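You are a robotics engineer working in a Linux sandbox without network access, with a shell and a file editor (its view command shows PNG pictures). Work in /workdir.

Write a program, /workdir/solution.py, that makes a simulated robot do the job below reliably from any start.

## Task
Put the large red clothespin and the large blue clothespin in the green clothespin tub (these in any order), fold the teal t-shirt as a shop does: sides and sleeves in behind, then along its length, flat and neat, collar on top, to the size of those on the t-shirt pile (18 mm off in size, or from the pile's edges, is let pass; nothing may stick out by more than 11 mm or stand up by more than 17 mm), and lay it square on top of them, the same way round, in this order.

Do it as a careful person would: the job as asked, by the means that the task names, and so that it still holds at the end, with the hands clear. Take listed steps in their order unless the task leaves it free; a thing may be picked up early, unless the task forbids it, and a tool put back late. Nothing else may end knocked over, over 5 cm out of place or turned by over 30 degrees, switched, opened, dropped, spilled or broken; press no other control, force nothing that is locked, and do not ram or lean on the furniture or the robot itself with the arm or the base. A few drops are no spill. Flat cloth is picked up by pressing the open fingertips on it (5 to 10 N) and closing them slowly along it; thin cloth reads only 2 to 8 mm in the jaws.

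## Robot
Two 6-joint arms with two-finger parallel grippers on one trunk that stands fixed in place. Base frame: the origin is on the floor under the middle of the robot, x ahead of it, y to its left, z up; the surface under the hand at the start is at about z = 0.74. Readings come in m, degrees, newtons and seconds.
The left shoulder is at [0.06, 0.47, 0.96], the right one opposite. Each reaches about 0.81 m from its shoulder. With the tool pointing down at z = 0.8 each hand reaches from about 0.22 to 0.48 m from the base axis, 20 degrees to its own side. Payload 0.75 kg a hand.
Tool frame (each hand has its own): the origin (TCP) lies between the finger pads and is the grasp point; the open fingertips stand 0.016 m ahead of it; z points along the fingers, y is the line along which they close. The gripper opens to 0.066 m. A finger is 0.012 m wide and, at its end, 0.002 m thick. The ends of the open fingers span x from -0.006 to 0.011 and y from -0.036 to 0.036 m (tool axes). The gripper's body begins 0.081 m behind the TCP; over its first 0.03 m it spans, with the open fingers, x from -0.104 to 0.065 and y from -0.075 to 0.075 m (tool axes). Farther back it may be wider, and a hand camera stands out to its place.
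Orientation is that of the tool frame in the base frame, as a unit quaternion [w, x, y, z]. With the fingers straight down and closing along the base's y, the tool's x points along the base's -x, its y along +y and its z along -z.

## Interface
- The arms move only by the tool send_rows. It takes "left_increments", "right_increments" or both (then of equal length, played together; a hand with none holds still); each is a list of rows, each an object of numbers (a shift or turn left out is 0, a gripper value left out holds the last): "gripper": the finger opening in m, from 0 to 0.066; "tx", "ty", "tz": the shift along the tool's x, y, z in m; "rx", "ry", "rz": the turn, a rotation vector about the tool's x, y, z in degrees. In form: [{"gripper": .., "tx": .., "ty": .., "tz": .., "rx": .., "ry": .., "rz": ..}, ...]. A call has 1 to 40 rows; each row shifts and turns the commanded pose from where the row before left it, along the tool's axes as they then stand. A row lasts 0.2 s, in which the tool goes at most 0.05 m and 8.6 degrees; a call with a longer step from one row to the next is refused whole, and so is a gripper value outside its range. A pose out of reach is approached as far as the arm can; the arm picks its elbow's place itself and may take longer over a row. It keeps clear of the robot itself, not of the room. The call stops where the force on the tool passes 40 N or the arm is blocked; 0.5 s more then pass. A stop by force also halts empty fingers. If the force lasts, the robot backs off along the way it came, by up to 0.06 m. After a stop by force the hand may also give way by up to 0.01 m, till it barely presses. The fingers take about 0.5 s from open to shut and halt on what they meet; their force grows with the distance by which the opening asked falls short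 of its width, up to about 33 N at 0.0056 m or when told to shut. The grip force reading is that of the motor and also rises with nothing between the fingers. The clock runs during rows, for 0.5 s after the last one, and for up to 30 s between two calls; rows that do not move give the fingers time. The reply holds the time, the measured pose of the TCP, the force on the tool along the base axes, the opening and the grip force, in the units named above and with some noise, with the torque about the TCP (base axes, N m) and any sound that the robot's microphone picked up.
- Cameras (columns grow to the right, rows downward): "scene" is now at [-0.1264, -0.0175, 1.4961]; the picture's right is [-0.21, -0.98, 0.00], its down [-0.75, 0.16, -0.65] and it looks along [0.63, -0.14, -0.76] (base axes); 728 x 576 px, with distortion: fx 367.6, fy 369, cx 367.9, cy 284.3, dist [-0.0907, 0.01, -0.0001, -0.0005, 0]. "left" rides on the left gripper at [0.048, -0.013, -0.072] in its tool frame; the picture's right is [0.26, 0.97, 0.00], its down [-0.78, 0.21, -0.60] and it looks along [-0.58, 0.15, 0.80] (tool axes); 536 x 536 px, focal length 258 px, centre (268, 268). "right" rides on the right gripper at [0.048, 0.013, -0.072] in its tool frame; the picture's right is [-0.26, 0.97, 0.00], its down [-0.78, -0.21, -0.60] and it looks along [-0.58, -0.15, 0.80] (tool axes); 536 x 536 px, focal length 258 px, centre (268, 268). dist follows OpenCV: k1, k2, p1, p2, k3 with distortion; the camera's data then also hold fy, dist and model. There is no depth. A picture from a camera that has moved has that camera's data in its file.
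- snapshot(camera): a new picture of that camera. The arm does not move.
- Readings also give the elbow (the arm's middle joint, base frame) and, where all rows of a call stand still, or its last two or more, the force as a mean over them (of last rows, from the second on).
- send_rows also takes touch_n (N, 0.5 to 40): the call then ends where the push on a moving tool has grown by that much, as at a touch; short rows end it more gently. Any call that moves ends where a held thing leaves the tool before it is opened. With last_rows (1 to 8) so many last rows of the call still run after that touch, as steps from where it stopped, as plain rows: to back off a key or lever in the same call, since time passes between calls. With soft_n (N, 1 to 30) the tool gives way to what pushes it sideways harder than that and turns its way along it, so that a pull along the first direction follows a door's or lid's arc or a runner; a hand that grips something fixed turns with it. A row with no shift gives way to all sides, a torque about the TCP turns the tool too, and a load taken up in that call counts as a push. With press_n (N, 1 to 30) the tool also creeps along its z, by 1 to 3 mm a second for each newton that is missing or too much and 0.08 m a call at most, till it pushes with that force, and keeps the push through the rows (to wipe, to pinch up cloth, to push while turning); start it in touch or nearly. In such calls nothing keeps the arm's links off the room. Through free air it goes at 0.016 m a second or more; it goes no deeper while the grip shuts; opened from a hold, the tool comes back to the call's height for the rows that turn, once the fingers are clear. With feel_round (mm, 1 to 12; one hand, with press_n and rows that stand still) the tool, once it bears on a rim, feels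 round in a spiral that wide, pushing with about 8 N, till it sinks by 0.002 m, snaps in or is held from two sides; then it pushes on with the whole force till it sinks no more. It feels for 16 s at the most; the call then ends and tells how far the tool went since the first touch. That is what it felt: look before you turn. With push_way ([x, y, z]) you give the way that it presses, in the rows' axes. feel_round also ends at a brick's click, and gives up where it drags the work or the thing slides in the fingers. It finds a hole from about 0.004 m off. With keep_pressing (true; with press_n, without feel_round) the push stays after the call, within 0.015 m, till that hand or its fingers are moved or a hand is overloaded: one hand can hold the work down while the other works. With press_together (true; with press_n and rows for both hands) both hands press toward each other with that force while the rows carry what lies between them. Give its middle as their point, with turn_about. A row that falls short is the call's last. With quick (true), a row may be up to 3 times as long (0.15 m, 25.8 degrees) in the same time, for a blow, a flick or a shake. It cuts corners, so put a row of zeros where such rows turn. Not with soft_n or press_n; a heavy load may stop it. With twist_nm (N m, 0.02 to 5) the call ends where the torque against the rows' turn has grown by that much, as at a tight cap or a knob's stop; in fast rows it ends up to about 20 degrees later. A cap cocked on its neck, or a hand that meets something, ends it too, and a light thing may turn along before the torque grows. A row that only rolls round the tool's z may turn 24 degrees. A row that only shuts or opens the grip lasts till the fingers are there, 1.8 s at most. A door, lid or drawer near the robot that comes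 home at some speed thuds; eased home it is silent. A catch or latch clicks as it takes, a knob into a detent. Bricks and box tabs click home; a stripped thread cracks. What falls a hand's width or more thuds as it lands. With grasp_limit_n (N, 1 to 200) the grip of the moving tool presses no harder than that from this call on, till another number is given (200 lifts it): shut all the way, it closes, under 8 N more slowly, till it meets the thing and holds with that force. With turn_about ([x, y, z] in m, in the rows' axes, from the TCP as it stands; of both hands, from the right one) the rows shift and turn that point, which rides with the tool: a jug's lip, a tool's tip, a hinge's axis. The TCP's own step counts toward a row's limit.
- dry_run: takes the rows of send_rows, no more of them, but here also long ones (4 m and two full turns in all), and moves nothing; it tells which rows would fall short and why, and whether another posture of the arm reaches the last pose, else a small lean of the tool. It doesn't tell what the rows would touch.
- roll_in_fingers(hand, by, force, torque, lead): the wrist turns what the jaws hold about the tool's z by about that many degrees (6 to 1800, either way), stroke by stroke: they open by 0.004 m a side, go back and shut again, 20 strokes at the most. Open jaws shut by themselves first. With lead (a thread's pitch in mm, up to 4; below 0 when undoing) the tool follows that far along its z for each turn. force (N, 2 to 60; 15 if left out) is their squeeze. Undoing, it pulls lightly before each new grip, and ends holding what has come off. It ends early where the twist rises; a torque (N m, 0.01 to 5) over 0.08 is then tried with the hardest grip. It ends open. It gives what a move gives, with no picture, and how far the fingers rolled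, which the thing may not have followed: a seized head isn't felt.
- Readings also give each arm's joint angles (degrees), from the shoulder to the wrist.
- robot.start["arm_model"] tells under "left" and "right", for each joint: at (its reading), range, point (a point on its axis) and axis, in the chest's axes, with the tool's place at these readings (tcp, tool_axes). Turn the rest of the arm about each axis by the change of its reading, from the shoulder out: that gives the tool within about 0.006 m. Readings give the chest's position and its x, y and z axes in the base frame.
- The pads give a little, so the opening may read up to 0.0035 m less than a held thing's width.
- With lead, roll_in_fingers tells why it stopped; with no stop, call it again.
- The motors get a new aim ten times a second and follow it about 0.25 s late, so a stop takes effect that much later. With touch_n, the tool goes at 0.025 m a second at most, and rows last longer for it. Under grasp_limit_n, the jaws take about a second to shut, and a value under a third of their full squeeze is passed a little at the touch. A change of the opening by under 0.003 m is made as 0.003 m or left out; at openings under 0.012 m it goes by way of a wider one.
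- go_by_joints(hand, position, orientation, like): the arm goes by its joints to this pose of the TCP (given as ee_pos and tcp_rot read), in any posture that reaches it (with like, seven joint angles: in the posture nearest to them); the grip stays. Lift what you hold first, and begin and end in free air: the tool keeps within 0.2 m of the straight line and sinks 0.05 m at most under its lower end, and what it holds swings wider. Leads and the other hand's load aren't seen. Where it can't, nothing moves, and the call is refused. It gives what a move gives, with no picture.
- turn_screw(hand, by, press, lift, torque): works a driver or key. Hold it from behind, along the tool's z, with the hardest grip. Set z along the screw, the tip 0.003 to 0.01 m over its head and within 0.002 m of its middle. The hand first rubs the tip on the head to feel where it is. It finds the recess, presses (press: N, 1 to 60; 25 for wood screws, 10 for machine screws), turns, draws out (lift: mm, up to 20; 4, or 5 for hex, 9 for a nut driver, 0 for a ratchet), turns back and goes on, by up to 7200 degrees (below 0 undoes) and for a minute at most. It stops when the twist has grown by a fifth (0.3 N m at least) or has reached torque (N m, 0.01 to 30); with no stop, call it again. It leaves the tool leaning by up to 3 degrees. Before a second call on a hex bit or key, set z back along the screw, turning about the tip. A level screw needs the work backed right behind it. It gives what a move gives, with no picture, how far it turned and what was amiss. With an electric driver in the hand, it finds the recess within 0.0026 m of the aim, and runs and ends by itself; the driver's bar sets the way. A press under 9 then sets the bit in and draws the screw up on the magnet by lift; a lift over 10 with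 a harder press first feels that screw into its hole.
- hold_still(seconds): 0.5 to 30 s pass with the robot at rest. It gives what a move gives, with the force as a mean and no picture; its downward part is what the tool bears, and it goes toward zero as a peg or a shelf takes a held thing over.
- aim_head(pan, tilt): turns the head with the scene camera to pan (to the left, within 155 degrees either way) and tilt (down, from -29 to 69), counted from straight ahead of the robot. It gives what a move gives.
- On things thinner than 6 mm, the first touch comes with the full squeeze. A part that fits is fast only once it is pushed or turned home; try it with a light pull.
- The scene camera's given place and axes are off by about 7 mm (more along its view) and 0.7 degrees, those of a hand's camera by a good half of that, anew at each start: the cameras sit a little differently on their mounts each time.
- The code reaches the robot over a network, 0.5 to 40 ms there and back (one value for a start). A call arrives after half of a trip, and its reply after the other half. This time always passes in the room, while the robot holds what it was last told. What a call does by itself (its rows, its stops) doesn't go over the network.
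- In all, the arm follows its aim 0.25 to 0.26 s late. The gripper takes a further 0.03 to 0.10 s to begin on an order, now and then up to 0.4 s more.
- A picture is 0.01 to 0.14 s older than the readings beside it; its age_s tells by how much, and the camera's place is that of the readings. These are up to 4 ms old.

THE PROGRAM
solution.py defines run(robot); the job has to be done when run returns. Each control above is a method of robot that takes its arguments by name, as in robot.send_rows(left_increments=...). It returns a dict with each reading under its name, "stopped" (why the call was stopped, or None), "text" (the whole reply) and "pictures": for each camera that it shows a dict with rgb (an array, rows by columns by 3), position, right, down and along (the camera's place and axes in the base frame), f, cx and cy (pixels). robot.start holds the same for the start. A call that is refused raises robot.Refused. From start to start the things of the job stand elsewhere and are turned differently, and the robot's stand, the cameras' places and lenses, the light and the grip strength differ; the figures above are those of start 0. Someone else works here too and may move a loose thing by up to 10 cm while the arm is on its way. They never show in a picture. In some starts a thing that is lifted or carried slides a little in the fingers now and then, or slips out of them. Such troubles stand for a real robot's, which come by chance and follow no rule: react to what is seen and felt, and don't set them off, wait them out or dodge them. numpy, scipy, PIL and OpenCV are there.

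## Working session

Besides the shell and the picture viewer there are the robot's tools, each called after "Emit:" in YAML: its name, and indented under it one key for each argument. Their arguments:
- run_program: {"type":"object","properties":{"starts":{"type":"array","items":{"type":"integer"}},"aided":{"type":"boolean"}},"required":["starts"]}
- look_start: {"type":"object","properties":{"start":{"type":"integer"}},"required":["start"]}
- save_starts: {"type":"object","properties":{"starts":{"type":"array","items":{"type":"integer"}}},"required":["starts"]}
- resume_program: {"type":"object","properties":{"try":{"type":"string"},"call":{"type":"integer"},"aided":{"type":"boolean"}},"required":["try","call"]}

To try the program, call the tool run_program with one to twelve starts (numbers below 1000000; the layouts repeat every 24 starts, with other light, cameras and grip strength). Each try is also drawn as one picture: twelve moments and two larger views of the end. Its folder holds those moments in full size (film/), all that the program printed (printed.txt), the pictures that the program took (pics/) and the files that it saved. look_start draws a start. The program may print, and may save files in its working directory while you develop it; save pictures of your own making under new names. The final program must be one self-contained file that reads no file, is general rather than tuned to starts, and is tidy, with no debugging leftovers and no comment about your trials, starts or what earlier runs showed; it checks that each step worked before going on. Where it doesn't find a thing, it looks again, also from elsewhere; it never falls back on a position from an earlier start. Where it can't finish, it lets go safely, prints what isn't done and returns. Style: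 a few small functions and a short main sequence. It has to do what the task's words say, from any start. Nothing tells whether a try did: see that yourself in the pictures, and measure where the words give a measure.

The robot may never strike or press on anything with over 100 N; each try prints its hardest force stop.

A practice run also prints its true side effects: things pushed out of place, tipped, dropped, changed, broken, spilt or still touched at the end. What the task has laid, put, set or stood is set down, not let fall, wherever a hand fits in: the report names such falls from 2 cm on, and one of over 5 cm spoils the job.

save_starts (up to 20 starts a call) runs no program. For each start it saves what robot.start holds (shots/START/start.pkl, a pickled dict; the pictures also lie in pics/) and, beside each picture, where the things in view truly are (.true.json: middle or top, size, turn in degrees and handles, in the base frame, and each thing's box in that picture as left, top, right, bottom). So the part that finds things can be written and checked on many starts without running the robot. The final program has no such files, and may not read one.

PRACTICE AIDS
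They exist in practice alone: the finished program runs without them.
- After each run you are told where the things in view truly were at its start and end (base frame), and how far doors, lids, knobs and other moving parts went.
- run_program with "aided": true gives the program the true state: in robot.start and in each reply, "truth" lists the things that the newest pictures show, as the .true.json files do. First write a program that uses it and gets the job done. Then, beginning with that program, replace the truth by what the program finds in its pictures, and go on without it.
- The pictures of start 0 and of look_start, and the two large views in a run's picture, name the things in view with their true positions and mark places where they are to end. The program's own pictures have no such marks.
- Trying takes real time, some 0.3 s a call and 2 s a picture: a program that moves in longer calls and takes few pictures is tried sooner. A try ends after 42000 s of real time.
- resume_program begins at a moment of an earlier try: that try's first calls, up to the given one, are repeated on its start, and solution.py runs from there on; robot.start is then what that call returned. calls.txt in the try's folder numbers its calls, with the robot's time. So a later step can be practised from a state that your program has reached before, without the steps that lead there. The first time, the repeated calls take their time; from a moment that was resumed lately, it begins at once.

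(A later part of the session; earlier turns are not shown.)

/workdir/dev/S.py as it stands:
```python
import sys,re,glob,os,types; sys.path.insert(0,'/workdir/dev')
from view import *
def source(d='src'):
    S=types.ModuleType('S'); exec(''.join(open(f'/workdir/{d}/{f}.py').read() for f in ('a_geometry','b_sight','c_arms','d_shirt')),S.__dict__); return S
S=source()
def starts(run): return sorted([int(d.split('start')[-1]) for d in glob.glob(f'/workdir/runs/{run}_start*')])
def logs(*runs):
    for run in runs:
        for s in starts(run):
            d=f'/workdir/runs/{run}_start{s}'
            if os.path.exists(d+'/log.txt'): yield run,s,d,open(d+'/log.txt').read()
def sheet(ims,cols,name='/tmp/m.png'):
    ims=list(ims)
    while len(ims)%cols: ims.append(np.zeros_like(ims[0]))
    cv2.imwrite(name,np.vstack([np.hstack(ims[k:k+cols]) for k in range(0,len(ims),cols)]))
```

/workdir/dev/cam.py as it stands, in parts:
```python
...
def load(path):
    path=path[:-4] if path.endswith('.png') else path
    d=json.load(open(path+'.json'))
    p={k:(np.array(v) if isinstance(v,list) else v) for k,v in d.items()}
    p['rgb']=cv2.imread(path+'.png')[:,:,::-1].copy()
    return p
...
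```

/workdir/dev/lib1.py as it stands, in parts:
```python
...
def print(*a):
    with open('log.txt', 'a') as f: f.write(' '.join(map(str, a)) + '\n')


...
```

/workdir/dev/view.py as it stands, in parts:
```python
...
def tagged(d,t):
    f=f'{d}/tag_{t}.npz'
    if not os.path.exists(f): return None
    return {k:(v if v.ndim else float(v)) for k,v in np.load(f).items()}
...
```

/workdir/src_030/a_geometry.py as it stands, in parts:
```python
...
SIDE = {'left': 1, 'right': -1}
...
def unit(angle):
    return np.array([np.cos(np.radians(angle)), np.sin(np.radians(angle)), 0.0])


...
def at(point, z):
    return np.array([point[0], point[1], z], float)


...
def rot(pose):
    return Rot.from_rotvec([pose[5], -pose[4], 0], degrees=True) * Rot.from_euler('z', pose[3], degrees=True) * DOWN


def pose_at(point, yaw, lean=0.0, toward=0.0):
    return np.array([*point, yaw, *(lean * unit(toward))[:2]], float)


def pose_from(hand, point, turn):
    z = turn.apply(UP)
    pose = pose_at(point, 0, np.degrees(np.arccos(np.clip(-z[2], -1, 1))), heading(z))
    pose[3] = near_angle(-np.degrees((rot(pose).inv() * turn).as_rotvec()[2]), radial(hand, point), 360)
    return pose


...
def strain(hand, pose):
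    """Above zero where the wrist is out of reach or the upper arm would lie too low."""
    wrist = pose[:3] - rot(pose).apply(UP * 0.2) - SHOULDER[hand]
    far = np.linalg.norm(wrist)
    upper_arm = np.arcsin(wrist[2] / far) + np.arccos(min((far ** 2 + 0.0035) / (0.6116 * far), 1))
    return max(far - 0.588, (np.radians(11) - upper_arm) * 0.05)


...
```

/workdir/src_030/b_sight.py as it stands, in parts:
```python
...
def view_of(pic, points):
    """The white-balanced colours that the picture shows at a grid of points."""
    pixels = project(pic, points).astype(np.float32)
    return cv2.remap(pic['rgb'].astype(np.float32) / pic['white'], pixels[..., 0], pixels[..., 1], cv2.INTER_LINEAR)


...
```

View /tmp/m.png

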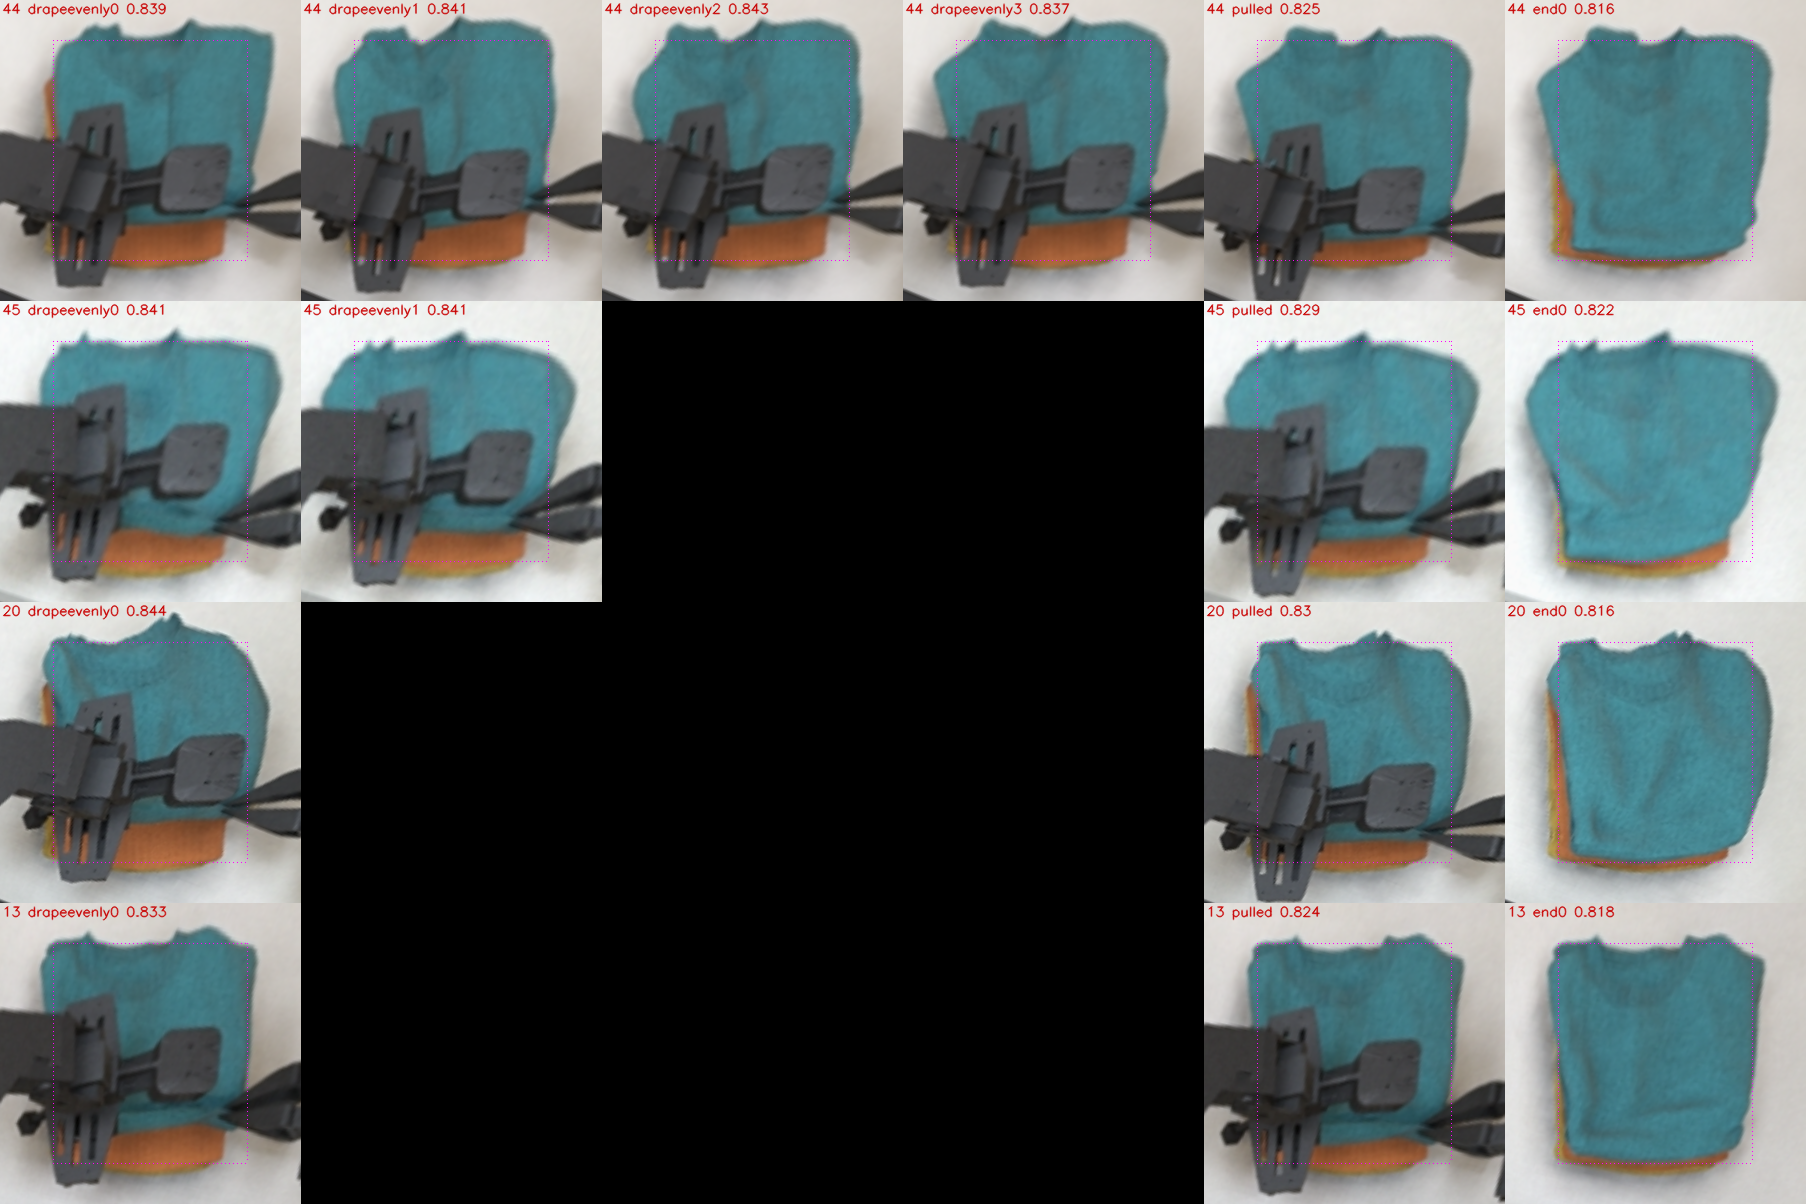

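```bash
cd /workdir; cat dev/view.py; cat /tmp/s4.py; grep -v '!!\|PILE' runs/030_start20/log.txt | sed -n '/>> take_middle/,$p' | cut -c1-220 | head -40
python3 - <<'E'
import sys; sys.path.insert(0,'dev')
from S import *
ims=[]
for s in (20,22,6):
    d=f'runs/030_start{s}'
    for t in ('takemiddleL0','takemiddleR0'):
        p=tagged(d,t); im=p['rgb'][:,:,::-1].copy(); cv2.putText(im,f'{s} {t}',(2,13),0,0.5,(0,0,200),1); ims.append(im)
sheet([ims[i] for i in (0,2,4,1,3,5)],3)
E
```

```text
"""view.py run starts tags [x0 x1 y0 y1 res z]: top views of tagged pictures, one row a start"""
import sys, glob, os; sys.path.insert(0,'/workdir/dev')
from cam import *
def tagged(d,t):
    f=f'{d}/tag_{t}.npz'
    if not os.path.exists(f): return None
    return {k:(v if v.ndim else float(v)) for k,v in np.load(f).items()}
def panel(d,t,box):
    x0,x1,y0,y1,res,z=box; raw=t.startswith('@'); p=tagged(d,t.lstrip('@'))
    H,W=len(np.arange(x1,x0,-res)),len(np.arange(y1,y0,-res))
    if p is None: return np.zeros((H,W,3),np.uint8)
    if raw:
        im=p['rgb']
        if im.shape[1]>600: im=im[20:450,150:650]
        im=cv2.resize(im,(W,H),interpolation=cv2.INTER_AREA)
    else:
        im=ortho(p,z,x0,x1,y0,y1,res)
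        for x in np.arange(-1,1.01,0.1):
            r=int(round((x1-x)/res)); c=int(round((y1-x)/res))
            if 0<=r<H: im[r,::6]=(255,0,255)
            if 0<=c<W: im[::6,c]=(255,0,255)
    im=im.copy(); cv2.putText(im,d.split('start')[-1]+' '+t,(3,13),0,0.45,(0,0,0),1,cv2.LINE_AA)
    return im[:,:,::-1]
if __name__=='__main__':
    run=sys.argv[1]; starts=sys.argv[2].split(','); tags=sys.argv[3].split(',')
    box=[0.2,0.8,-0.33,0.33,0.0025,0.745]; cols=int(os.environ.get('COLS',0))
    for k,v in enumerate(sys.argv[4:]): box[k]=float(v)
    if starts==['all']: starts=sorted([d.split('start')[-1] for d in glob.glob(f'/workdir/runs/{run}_start*')],key=int)
    ims=[panel(f'/workdir/runs/{run}_start{s}',t,box) for s in starts for t in tags]
    cols=cols or len(tags)
    while len(ims)%cols: ims.append(np.zeros_like(ims[0]))
    cv2.imwrite('/tmp/m.png',np.vstack([np.hstack(ims[k:k+cols]) for k in range(0,len(ims),cols)]))
import sys; sys.path.insert(0,'/workdir/dev')
from S import *
for run,s,d,L in logs(*sys.argv[1:]):
    for part in L.split('>> take_middle')[1:]:
        ls=[l for l in part.split('\n') if re.match(r'#\d+ t=',l)]
        ta=re.findall(r'<< tips_aside (\S+)',part)[:2]
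        out={'l':[],'r':[]}; held={}
        for l in ls[2:]:
            m=re.match(r'#\d+ t=\S+ r=\S+ (\w) \[(.*?)\] \[(.*?)\] err=\[(.*?)\] F=\[(.*?)\] w=(\S+)',l); p=list(map(float,m[2].split())); w=float(m[6]); F=eval(m[5])
            if p[2]>0.85:
                held[m[1]]=w
                if len(held)==2: break
                continue
            if w<0.03: out[m[1]].append(f'{w*1000:.1f}(z{(p[2]-0.74)*1000:.0f},e{m[4].split()[2]},F{F[2]:.0f})')
        e=re.search(r'snap scene \w*end1 .*?neck=(\[.*?\]).*?top=(\S+)',part)
        print(run,s,ta,'L',*out['l'],'R',*out['r'],'held',held,'top',e and e[2])
>> take_middle [-79.665, [0.413, 0.128, 0.0]]
#105 t=222.2 r=2358 l [0.472 0.138 0.791] [-169  -22   -4] err=[5 0 5] F=[-2.4, 2.4, 1.8] w=0.0602
#105 t=222.2 r=2358 r [0.358 0.115 0.784] [15 40 10] err=[ 2 -1 -2] F=[-4.7, -15.8, 3.3] w=0.0599
#106 snap right takemiddleR0 
<< tips_aside 0.006
#107 snap left takemiddleL0 
<< tips_aside -0.006
#108 t=224.5 r=2420 l [0.468 0.138 0.763] [-170  -21   -6] err=[10 -6 20] F=[-5.0, 3.1, 14.5] w=0.0062
#108 t=224.5 r=2420 r [0.36  0.111 0.76 ] [15 41 11] err=[ 8  3 11] F=[0.2, -2.5, 7.0] w=0.007
#109 t=229.8 r=2616 l [0.446 0.003 1.077] [-90  30 -33] err=[-3 -2  5] F=[-1.2, -0.2, 2.5] w=0.0051
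#109 t=229.8 r=2616 r [ 0.474 -0.122  1.069] [115   8  58] err=[-6  5 -1] F=[-9.6, -1.9, -2.1] w=0.0027
#110 t=235.8 r=2877 l [ 0.304 -0.192  0.836] [-75  25 -30] err=[9 1 3] F=[1.0, -2.4, 2.2] w=0.0051
#110 t=235.8 r=2877 r [ 0.346 -0.308  0.83 ] [117 -10  53] err=[-2  8  0] F=[5.4, 1.7, -4.4] w=0.0027
DRAPE 0 {'asides': {'left': 0.051, 'right': -0.046}, 'outs': {'left': 23.0, 'right': 40.811}, 'roll': 22, 'wider': 0.018, 'skew': -0.006} [[0.404, -0.225, 0.0], 20.433]
HANDS d0 {'left': [[0.2953, -0.1922, 0.8326, -74.2723, 24.2604, -30.7945], [0.3044, -0.1916, 0.836, -74.5433, 25.0644, -30.3871], 0.0051], 'right': [[0.3487, -0.3166, 0.8301, 117.2584, -8.9149, 52.3844], [0.3465, -0.3085
#111 snap scene drapeevenly0 own=[[0.501, -0.106, 0.784], [0.536, -0.243, 0.773], [0.551, -0.26, 0.772], [0.466, -0.229, 0.797]] neck=[0.503, -0.15, 0.796] open=0.28 top=0.844  [0.004 0.018 0.   ]
   edges drape_evenly [[-125, 104], [-120, 107], [-110, 115]]
#112 snap left togoL0 
TOGO left 15
#113 snap right togoR0 
TOGO right 24
#114 t=237.1 r=2958 l [ 0.292 -0.194  0.828] [-75  25 -30] err=[ 8  3 -1] F=[-3.6, 14.8, 1.8] w=0.0051
#114 t=237.1 r=2958 r [ 0.329 -0.314  0.826] [118 -10  53] err=[-2  9  0] F=[5.6, 1.0, -3.8] w=0.0027
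#115 snap left togoL1 
TOGO left 4
#116 snap right togoR1 
TOGO right 3
#117 t=238.3 r=3023 l [ 0.291 -0.196  0.821] [-75  25 -30] err=[11  2  2] F=[-1.1, 9.3, 3.4] w=0.0051
#117 t=238.3 r=3023 r [ 0.328 -0.315  0.821] [118  -9  53] err=[0 9 5] F=[1.4, 1.2, 2.7] w=0.0027
#118 snap scene pulled own=[[0.495, -0.112, 0.79], [0.547, -0.253, 0.755], [0.539, -0.274, 0.78], [0.453, -0.24, 0.794]] neck=[0.496, -0.164, 0.802] open=0.28 top=0.83  [0.004 0.018 0.   ]
PACKET pulled R [ -73 -114 -120 -121 -114] L [ 31 -82  99 102 112] near [ 22  30 -95 -93 -90] far [121 112 120 117 112]
HANDS pulled {'left': [[0.2805, -0.1978, 0.8186, -74.2723, 24.2604, -30.7945], [0.291, -0.1955, 0.8206, -74.5665, 24.849, -30.2223], 0.0051], 'right': [[0.3278, -0.3244, 0.8161, 117.2584, -8.9149, 52.3844], [0.3276, -0.3
#119 snap left togoL2 
TOGO left 2
#120 snap right togoR2 
TOGO right 0
#121 t=246.1 r=3369 l [ 0.273 -0.177  0.836] [-75  24 -29] err=[  6   3 -17] F=[3.5, -17.6, -3.4] w=0.0302
#121 t=246.1 r=3369 r [ 0.329 -0.346  0.842] [117  -9  53] err=[-4  6 -2] F=[-1.0, 1.0, -5.6] w=0.0297
#122 t=250.4 r=3381 l [0.327 0.498 0.998] [ 0  0 -1] err=[-3 -3 -2] F=[-5.7, -1.3, -2.2] w=0.0302
#122 t=250.4 r=3381 r [ 0.326 -0.499  0.994] [ 0 -1  1] err=[-4  1 -6] F=[-0.2, -1.3, -4.1] w=0.0297
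```

View /tmp/m.png

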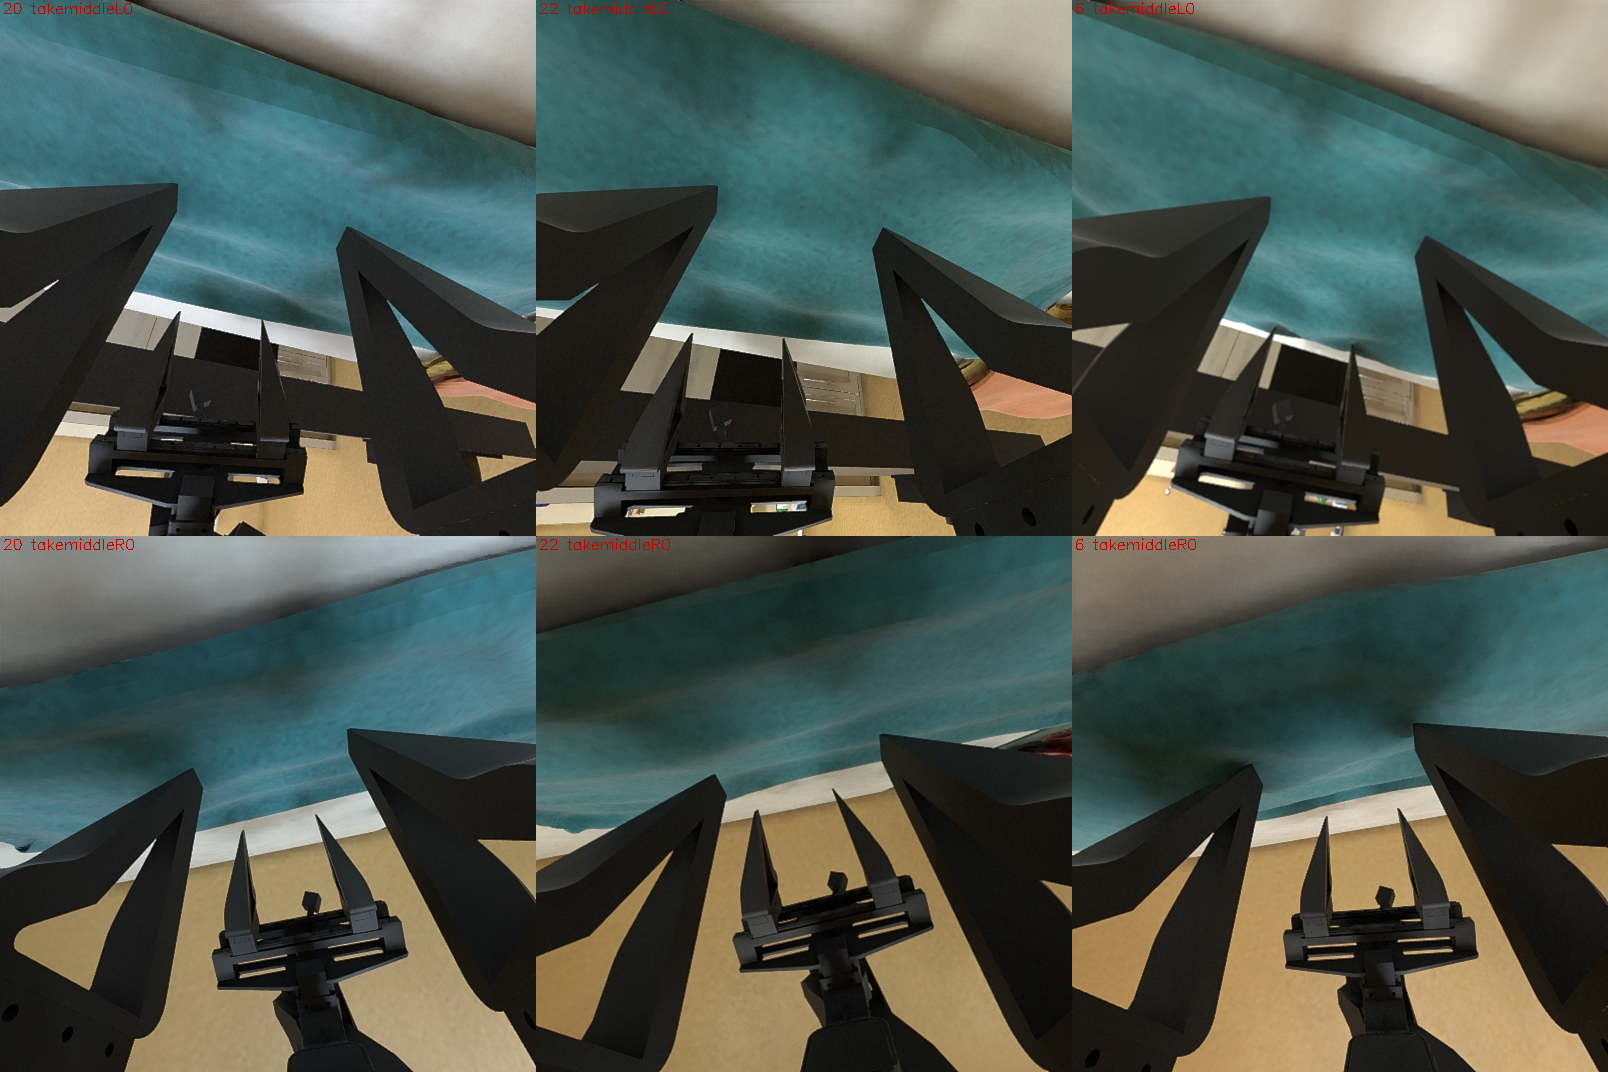

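```bash
cd /workdir; cat > /tmp/tilt.py <<'E'
import sys; sys.path.insert(0,'/workdir/dev')
from S import *
def horizon(p):
    ys=np.linspace(-0.25,0.25,101); zs=np.linspace(0.12,-0.15,271)
    pts=p['position']+np.stack(np.broadcast_arrays(1.0,ys[None,:],zs[:,None]-0.1),-1)
    v=S.view_of(p,pts); hsv=cv2.cvtColor(v,cv2.COLOR_RGB2HSV)
    wall=(hsv[...,1]>0.25)&(hsv[...,0]>20)&(hsv[...,0]<60)&(hsv[...,2]>0.35); white=(hsv[...,1]<0.25)&(hsv[...,2]>0.4)
    P=[]
    for c in range(101):
        for r in range(6,265):
            if wall[r-6:r-1,c].all() and white[r:r+5,c].all() and not white[r-1,c]: P.append((ys[c],zs[r]-0.1)); break
    P=np.array(P)
    if len(P)<15: return None
    for _ in range(3):
        k=np.polyfit(*P.T,1); e=abs(P[:,1]-np.polyval(k,P[:,0])); P=P[e<max(0.004,np.percentile(e,80))]
    return np.degrees(k[0]),np.degrees(k[1]),len(P)
rows=[]
for run,s,d,L in logs(*sys.argv[1:]):
    for n,part in enumerate(L.split('>> take_middle')[1:]):
        p=tagged(d,f'takemiddleR{n}')
        if p is None: continue
        ls=[l for l in part.split('\n') if re.match(r'#\d+ t=\S+ r=\S+ r ',l)]
        out=[]
        for l in ls:
            m=re.match(r'#\d+ t=\S+ r=\S+ (\w) \[(.*?)\] \[(.*?)\] err=\[(.*?)\] F=\[(.*?)\] w=(\S+)',l); q=np.array(list(map(float,(m[2]+' '+m[3]).split()))); w=float(m[6]); F=eval(m[5])
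            if q[2]>0.85: out.append(f'held {w*1000:.1f}'); break
            tl=np.degrees(np.arcsin(S.rot(q).apply([0,1,0])[2]))
            out.append(f'{w*1000:.1f}(z{(q[2]-0.74)*1000:.0f},e{m[4].split()[2]},F{F[2]:.0f},t{tl:.0f})' if w<0.03 else f'lean{np.hypot(*q[4:]):.0f}')
        R=np.array([p['right'],p['down'],p['along']]).T; ty=R@np.array([0.97,-0.21,-0.15]); read=np.degrees(np.arcsin(ty[2]))
        h=horizon(p)
        rows.append((s%24,run,s,f'read {read:.1f}',h and f'true {read-h[0]:.1f} elev {h[1]:.1f} n{h[2]}',*out))
for r in sorted(rows): print(*r)
E
python3 /tmp/tilt.py 025 026 027 028 029 030
```

```text
0 028 0 read -0.7 true -0.2 elev -7.1 n86 lean40 7.8(z19,e16,F8,t-0) held 7.2
0 028 0 read 2.1 true 2.7 elev -7.3 n87 lean37 3.8(z19,e12,F7,t3) lean37 6.1(z19,e18,F9,t4) held 4.7
1 028 1 read -0.4 true 1.8 elev -4.5 n87 lean38 5.8(z22,e19,F7,t0) held 5.0
1 028 1 read 1.9 true 4.2 elev -3.7 n92 lean43 7.4(z23,e14,F9,t4) held 7.0
2 027 2 read -0.7 true -1.1 elev -4.1 n68 lean47 6.3(z26,e19,F9,t-0) held 5.3
2 029 26 read -1.1 true -2.0 elev -4.6 n92 lean41 7.2(z27,e19,F8,t1) held 6.8
3 028 3 read 2.0 true -1.3 elev -6.8 n76 lean38 6.9(z24,e18,F10,t5) held 6.4
4 028 4 read 2.0 true 3.8 elev -8.9 n79 lean38 3.7(z16,e9,F5,t4) lean38 5.6(z16,e15,F8,t4) held 4.2
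4 028 4 read 2.3 true 4.0 elev -9.4 n71 lean38 3.4(z17,e14,F4,t3) lean38 13.1(z17,e21,F7,t3) held 5.0
4 030 4 read 2.0 true 3.9 elev -8.0 n75 lean44 3.5(z16,e10,F4,t4) lean44 6.9(z16,e16,F7,t4) held 6.4
5 028 5 read -0.7 true -2.2 elev -5.1 n90 lean44 5.9(z22,e16,F7,t1) held 5.5
5 028 5 read -0.7 true -2.3 elev -5.5 n94 lean41 6.4(z23,e19,F8,t1) held 6.2
6 028 6 read 6.1 true 6.2 elev -2.9 n54 lean48 6.1(z24,e-1,F14,t8) held 5.7
6 029 6 read -0.8 true -0.8 elev -4.3 n79 lean44 5.3(z25,e16,F10,t1) lean43 6.8(z25,e21,F10,t1) held 6.5
6 030 6 read -0.8 true -0.9 elev -4.1 n92 lean44 7.6(z27,e18,F8,t1) held 6.8
7 029 31 read 1.8 true 4.0 elev -4.8 n89 lean38 3.9(z21,e15,F7,t4) lean38 4.1(z21,e21,F10,t5) lean38 4.1(z21,e28,F13,t5) held 3.9
7 030 7 read 2.3 true 4.2 elev -4.6 n75 lean41 7.6(z21,e15,F10,t5) held 3.5
8 027 8 read 2.1 true 2.6 elev -4.7 n82 lean38 5.9(z26,e17,F10,t4) held 4.6
8 029 32 read 2.0 true 3.2 elev -3.8 n90 lean41 6.1(z25,e17,F10,t4) held 5.4
9 027 9 read -0.8 true -3.1 elev -7.1 n71 lean41 8.0(z18,e9,F4,t0) held 7.6
9 029 33 read 1.7 true -0.1 elev -6.7 n87 lean41 4.0(z18,e9,F8,t3) lean41 8.8(z18,e15,F9,t3) held 6.8
10 028 10 read 2.4 true 1.8 elev -7.6 n77 lean38 3.7(z21,e21,F7,t4) lean37 7.8(z21,e27,F9,t5) held 6.8
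10 028 10 read 6.3 true 5.8 elev -7.7 n76 lean39 6.8(z21,e22,F9,t7) held 5.1
11 027 11 read 1.8 true 1.6 elev -5.9 n82 lean38 7.7(z18,e13,F7,t3) held 6.7
11 029 35 read 1.8 true 1.0 elev -5.3 n85 lean41 4.1(z18,e10,F8,t4) lean41 4.8(z18,e16,F8,t5) lean41 10.0(z18,e23,F13,t5) held 4.8
11 030 35 read -1.3 true -2.0 elev -5.2 n72 lean41 5.9(z18,e10,F6,t0) held 5.2
12 027 12 read 2.1 true -1.2 elev -10.1 n89 lean38 5.8(z18,e12,F6,t3) held 4.6
12 029 36 read 5.3 true 1.3 elev -10.6 n72 lean38 10.1(z18,e14,F7,t7) held 5.5
13 027 13 read -0.6 true 4.0 elev -2.7 n78 lean41 8.2(z23,e17,F8,t1) held 7.1
13 030 13 read 5.4 true 10.1 elev -3.6 n85 lean38 2.5(z22,e18,F9,t7) lean38 6.3(z23,e24,F11,t8) held 3.8
14 027 14 read 2.9 true 2.2 elev -5.2 n86 lean38 6.6(z27,e25,F11,t4) held 4.2
16 028 16 read -0.9 true -0.8 elev -2.9 n94 lean44 8.1(z26,e19,F10,t0) held 7.2
17 028 17 read 2.6 true 4.3 elev -4.3 n87 lean41 4.7(z21,e18,F8,t4) lean41 6.2(z21,e23,F12,t4) held 5.3
17 028 17 read 2.7 true 4.2 elev -4.6 n88 lean38 4.0(z21,e18,F8,t3) lean38 5.6(z21,e24,F10,t4) held 5.3
17 029 41 read -0.5 true 1.5 elev -3.0 n67 lean44 5.9(z20,e14,F8,t1) held 5.1
17 030 17 read 2.7 true 4.4 elev -4.1 n88 lean41 5.0(z21,e16,F8,t4) held 4.0
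18 027 18 read -1.3 true -0.6 elev -4.2 n93 lean38 6.1(z23,e13,F8,t-0) held 4.9
18 029 42 read -1.0 true -0.3 elev -5.2 n85 lean38 5.7(z23,e16,F9,t0) held 5.3
19 027 19 read 2.1 true 4.2 elev -7.7 n84 lean37 4.2(z20,e13,F6,t3) lean37 7.0(z19,e19,F9,t4) held 6.7
20 027 20 read -0.8 true 1.8 elev -2.7 n67 lean43 6.2(z21,e13,F10,t0) held 4.9
20 029 44 read -0.5 true 2.1 elev -2.4 n88 lean41 3.6(z20,e12,F8,t0) lean41 9.9(z20,e18,F11,t0) held 6.1
20 030 20 read -1.3 true 1.3 elev -2.5 n86 lean41 7.0(z20,e11,F7,t0) held 2.7
20 030 44 read -0.5 true 2.3 elev -3.0 n87 lean38 4.4(z19,e11,F7,t2) lean38 5.1(z20,e18,F9,t2) held 4.2
21 027 21 read 5.4 true 6.5 elev -5.9 n79 lean47 4.3(z21,e15,F9,t7) lean47 8.6(z20,e21,F10,t7) held 4.9
21 029 45 read -0.8 true -0.2 elev -4.8 n80 lean50 6.5(z21,e13,F8,t1) held 6.0
21 030 45 read 11.3 true 11.6 elev -5.6 n67 lean48 0.0(z21,e14,F10,t13) lean49 3.7(z21,e20,F11,t14) lean49 4.1(z21,e27,F13,t15) held 3.7
22 027 22 read -1.0 true -2.0 elev -7.5 n81 lean44 6.7(z19,e11,F6,t0) held 6.4
22 029 46 read 8.2 true 8.0 elev -8.4 n81 lean38 2.2(z21,e14,F8,t10) lean38 6.6(z22,e20,F10,t10) held 6.2
22 030 22 read 1.8 true 1.0 elev -7.5 n86 lean47 3.9(z18,e12,F5,t4) lean47 5.9(z18,e18,F9,t4) held 5.0
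22 030 46 read 2.3 true 2.2 elev -7.7 n87 lean44 3.5(z19,e11,F8,t4) lean44 6.2(z19,e18,F10,t4) held 4.8
23 028 23 read -0.3 true -0.3 elev -7.9 n86 lean41 3.8(z19,e21,F7,t0) lean41 12.2(z19,e26,F9,t1) held 6.1
23 028 23 read 5.4 true 5.1 elev -8.1 n82 lean38 5.8(z21,e17,F6,t7) held 4.1
```

```bash
cd /workdir; python3 - <<'E'
import pickle
s=pickle.load(open('shots/0/start.pkl','rb'))
for j in s['arm_model']['right']['joints'] if 'joints' in s['arm_model']['right'] else s['arm_model']['right'].items(): print(j)
E
grep -h 'out of reach' runs/02[5-9]*/log.txt runs/030*/log.txt | cut -c1-230 | sed 's/[0-9.]\+/N/g' | sort | uniq -c | sort -rn | head
cat > /tmp/need.py <<'E'
import sys; sys.path.insert(0,'/workdir/dev')
from S import *
from scipy.spatial.transform import Rotation as Rot
def pose(hand,point,angle,out,pitch):
    t=Rot.from_euler('xyz',[-S.SIDE[hand]*out,-pitch,angle],degrees=True)*S.rot(S.pose_at(point,-90*S.SIDE[hand]))
    return S.pose_from(hand,point-t.apply(S.FINGERTIPS),t)
def slack(mid,angle,pitch,yaw=0):
    u,v=S.unit(angle),S.unit(angle+90); best=-1
    for out in (32,38,44,50):
        for dy in np.arange(0.06,-0.08,-0.002):
            if S.strain('right',pose('right',S.at(mid,0.74)-v*0.05+[0,dy,0],angle+yaw,out,pitch))<=0: best=max(best,dy); break
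    return round(best*1000)
for run,s,d,L in logs(*sys.argv[1:]):
    for part in L.split('>> take_middle')[1:]:
        a,mid=eval(part.split('\n')[0]); o=re.search(r"'outs': (\{.*?\})",part); 
        print(run,s,a,mid[:2],'slack p0',slack(mid,a,0),'p-3',slack(mid,a,-3),'p-3 yaw5',slack(mid,a,-3,5),'yaw10',slack(mid,a,-3,10),o and o[1], re.search(r'DRAPE 0.*\} (.*)',part)[1] if 'DRAPE 0' in part else '')
E
python3 /tmp/need.py 029 030
```

```text
('at', [59.9, 9.97, 0.0, 73.07, 0.0, 98.09, 59.63])
('range', [[-175.0, 175.0], [-104.0, 70.0], [0.0, 0.0], [2.0, 178.0], [-175.0, 175.0], [-105.0, 126.0], [-175.0, 175.0]])
('point', [[0.06, -0.47, -0.048], [0.06, -0.47, 0.0], [0.06, -0.47, 0.0], [0.1155, -0.3743, 0.2852], [0.215, -0.2026, 0.3094], [0.2648, -0.1167, 0.3215], [0.2638, -0.1185, 0.2168]])
('axis', [[0.0, 0.0, 1.0], [-0.8652, 0.5015, 0.0], [0.0, 0.0, 0.0], [-0.8652, 0.5015, 0.0], [0.4978, 0.8588, 0.1211], [-0.8652, 0.5015, 0.0], [-0.0099, -0.0171, -0.9998]])
('slides', [False, False, False, False, False, False, False])
('tcp', [0.2629, -0.1201, 0.1218])
('tool_axes', [[-1.0, -0.0038, 0.0092], [-0.004, 0.9998, -0.017], [-0.0091, -0.0171, -0.9998]])
     53    !! right hand out of reach, approached as far as the arm can: row N (row N: joint N, N, N at its end (N is at the shoulder); short by N m and N degrees)
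     52    !! right hand out of reach, approached as far as the arm can: row N (row N: joint N at its end (N is at the shoulder); short by N m and N degrees)
     52    !! left hand out of reach, approached as far as the arm can: row N (row N: joint N, N, N at its end (N is at the shoulder); short by N m and N degrees)
     39    !! right hand out of reach, approached as far as the arm can: row N (row N: joint N, N at its end (N is at the shoulder); short by N m and N degrees)
     33    !! left hand out of reach, approached as far as the arm can: row N (row N: joint N at its end (N is at the shoulder); short by N m and N degrees)
      5    !! left hand out of reach, approached as far as the arm can: row N (row N: the arm would meet the other arm; short by N m and N degrees)
      3    !! right hand out of reach, approached as far as the arm can: row N (row N: the arm would meet the robot's body; short by N m and N degrees)
      3    !! left hand out of reach, approached as far as the arm can: row N (row N: the arm would meet the robot's body; short by N m and N degrees)
      3    !! left hand out of reach, approached as far as the arm can: row N (row N: the arm would meet the other arm; short by N m and N degrees) | right hand out of reach, approached as far as the arm can: row N (row N: the ar
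      2    !! left hand out of reach, approached as far as the arm can: row N (row N: the arm would meet the other arm; short by N m and N degrees) | right hand out of reach, approached as far as the arm can: row N (row N: the a
029 6 -76.504 [0.45, 0.125] slack p0 -10 p-3 -2 p-3 yaw5 10 yaw10 20 {'left': 14.0, 'right': 43.79} [[0.409, -0.218, 0.0], 18.8]
029 26 -78.515 [0.427, 0.127] slack p0 -10 p-3 -4 p-3 yaw5 8 yaw10 20 {'left': 20.0, 'right': 40.811} [[0.404, -0.228, 0.0], 18.778]
029 31 -79.822 [0.426, 0.129] slack p0 -16 p-3 -8 p-3 yaw5 2 yaw10 14 {'left': 20.0, 'right': 38.159} [[0.409, -0.216, 0.0], 18.435]
029 32 -76.46 [0.427, 0.129] slack p0 -6 p-3 2 p-3 yaw5 12 yaw10 24 {'left': 23.0, 'right': 41.0} [[0.409, -0.224, 0.0], 18.083]
029 33 -80.242 [0.411, 0.134] slack p0 -18 p-3 -10 p-3 yaw5 0 yaw10 12 {'left': 26.0, 'right': 40.551} [[0.393, -0.218, 0.0], 22.62]
029 35 -79.645 [0.408, 0.126] slack p0 -8 p-3 0 p-3 yaw5 12 yaw10 22 {'left': 26.0, 'right': 41.586} [[0.384, -0.23, 0.0], 20.556]
029 36 -79.71 [0.422, 0.136] slack p0 -22 p-3 -14 p-3 yaw5 -2 yaw10 8 {'left': 23.0, 'right': 37.311} [[0.384, -0.216, 0.0], 22.62]
029 41 -78.432 [0.432, 0.128] slack p0 -12 p-3 -6 p-3 yaw5 6 yaw10 18 {'left': 20.0, 'right': 44.408} [[0.416, -0.22, 0.0], 16.091]
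029 42 -78.701 [0.42, 0.104] slack p0 14 p-3 22 p-3 yaw5 32 yaw10 44 {'left': 17.0, 'right': 38.0} [[0.419, -0.253, 0.0], 18.435]
029 44 -78.378 [0.417, 0.119] slack p0 2 p-3 8 p-3 yaw5 20 yaw10 32 {'left': 23.0, 'right': 41.0} [[0.4, -0.217, 0.0], 21.194]
029 45 -78.848 [0.46, 0.124] slack p0 -20 p-3 -12 p-3 yaw5 0 yaw10 10 {'left': 8.0, 'right': 50.979} [[0.479, -0.222, 0.0], 18.435]
029 46 -78.226 [0.427, 0.145] slack p0 -28 p-3 -20 p-3 yaw5 -8 yaw10 2 {'left': 23.0, 'right': 37.055} [[0.398, -0.204, 0.0], 19.747]
030 4 -79.38 [0.436, 0.13] slack p0 -20 p-3 -12 p-3 yaw5 0 yaw10 12 {'left': 17.0, 'right': 44.124} [[0.399, -0.211, 0.0], 16.699]
030 6 -80.862 [0.427, 0.123] slack p0 -14 p-3 -6 p-3 yaw5 6 yaw10 16 {'left': 17.0, 'right': 43.79} [[0.402, -0.222, 0.0], 18.778]
030 7 -78.977 [0.44, 0.128] slack p0 -18 p-3 -10 p-3 yaw5 2 yaw10 14 {'left': 17.0, 'right': 41.163} [[0.408, -0.221, 0.0], 18.083]
030 13 -82.391 [0.426, 0.129] slack p0 -24 p-3 -18 p-3 yaw5 -6 yaw10 6 {'left': 20.0, 'right': 37.311} [[0.43, -0.209, 0.0], 13.134]
030 17 -79.098 [0.436, 0.13] slack p0 -18 p-3 -10 p-3 yaw5 0 yaw10 12 {'left': 17.0, 'right': 40.551} [[0.413, -0.218, 0.0], 17.745]
030 20 -79.665 [0.413, 0.128] slack p0 -10 p-3 -4 p-3 yaw5 8 yaw10 20 {'left': 23.0, 'right': 40.811} [[0.404, -0.225, 0.0], 20.433]
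030 22 -79.69 [0.441, 0.131] slack p0 -22 p-3 -16 p-3 yaw5 -4 yaw10 8 {'left': 14.0, 'right': 47.094} [[0.39, -0.216, 0.0], 19.983]
030 35 -80.325 [0.41, 0.127] slack p0 -12 p-3 -4 p-3 yaw5 8 yaw10 20 {'left': 26.0, 'right': 40.811} [[0.388, -0.231, 0.0], 20.726]
030 44 -79.651 [0.419, 0.124] slack p0 -8 p-3 -2 p-3 yaw5 10 yaw10 22 {'left': 23.0, 'right': 38.426} [[0.397, -0.229, 0.0], 21.801]
030 45 -79.255 [0.484, 0.143] slack p0 -50 p-3 -42 p-3 yaw5 -30 yaw10 -20 {'left': 8.0, 'right': 45.202} [[0.476, -0.205, 0.0], 17.969]
030 46 -80.297 [0.434, 0.13] slack p0 -22 p-3 -14 p-3 yaw5 -2 yaw10 10 {'left': 17.0, 'right': 44.106} [[0.394, -0.221, 0.0], 20.726]
```

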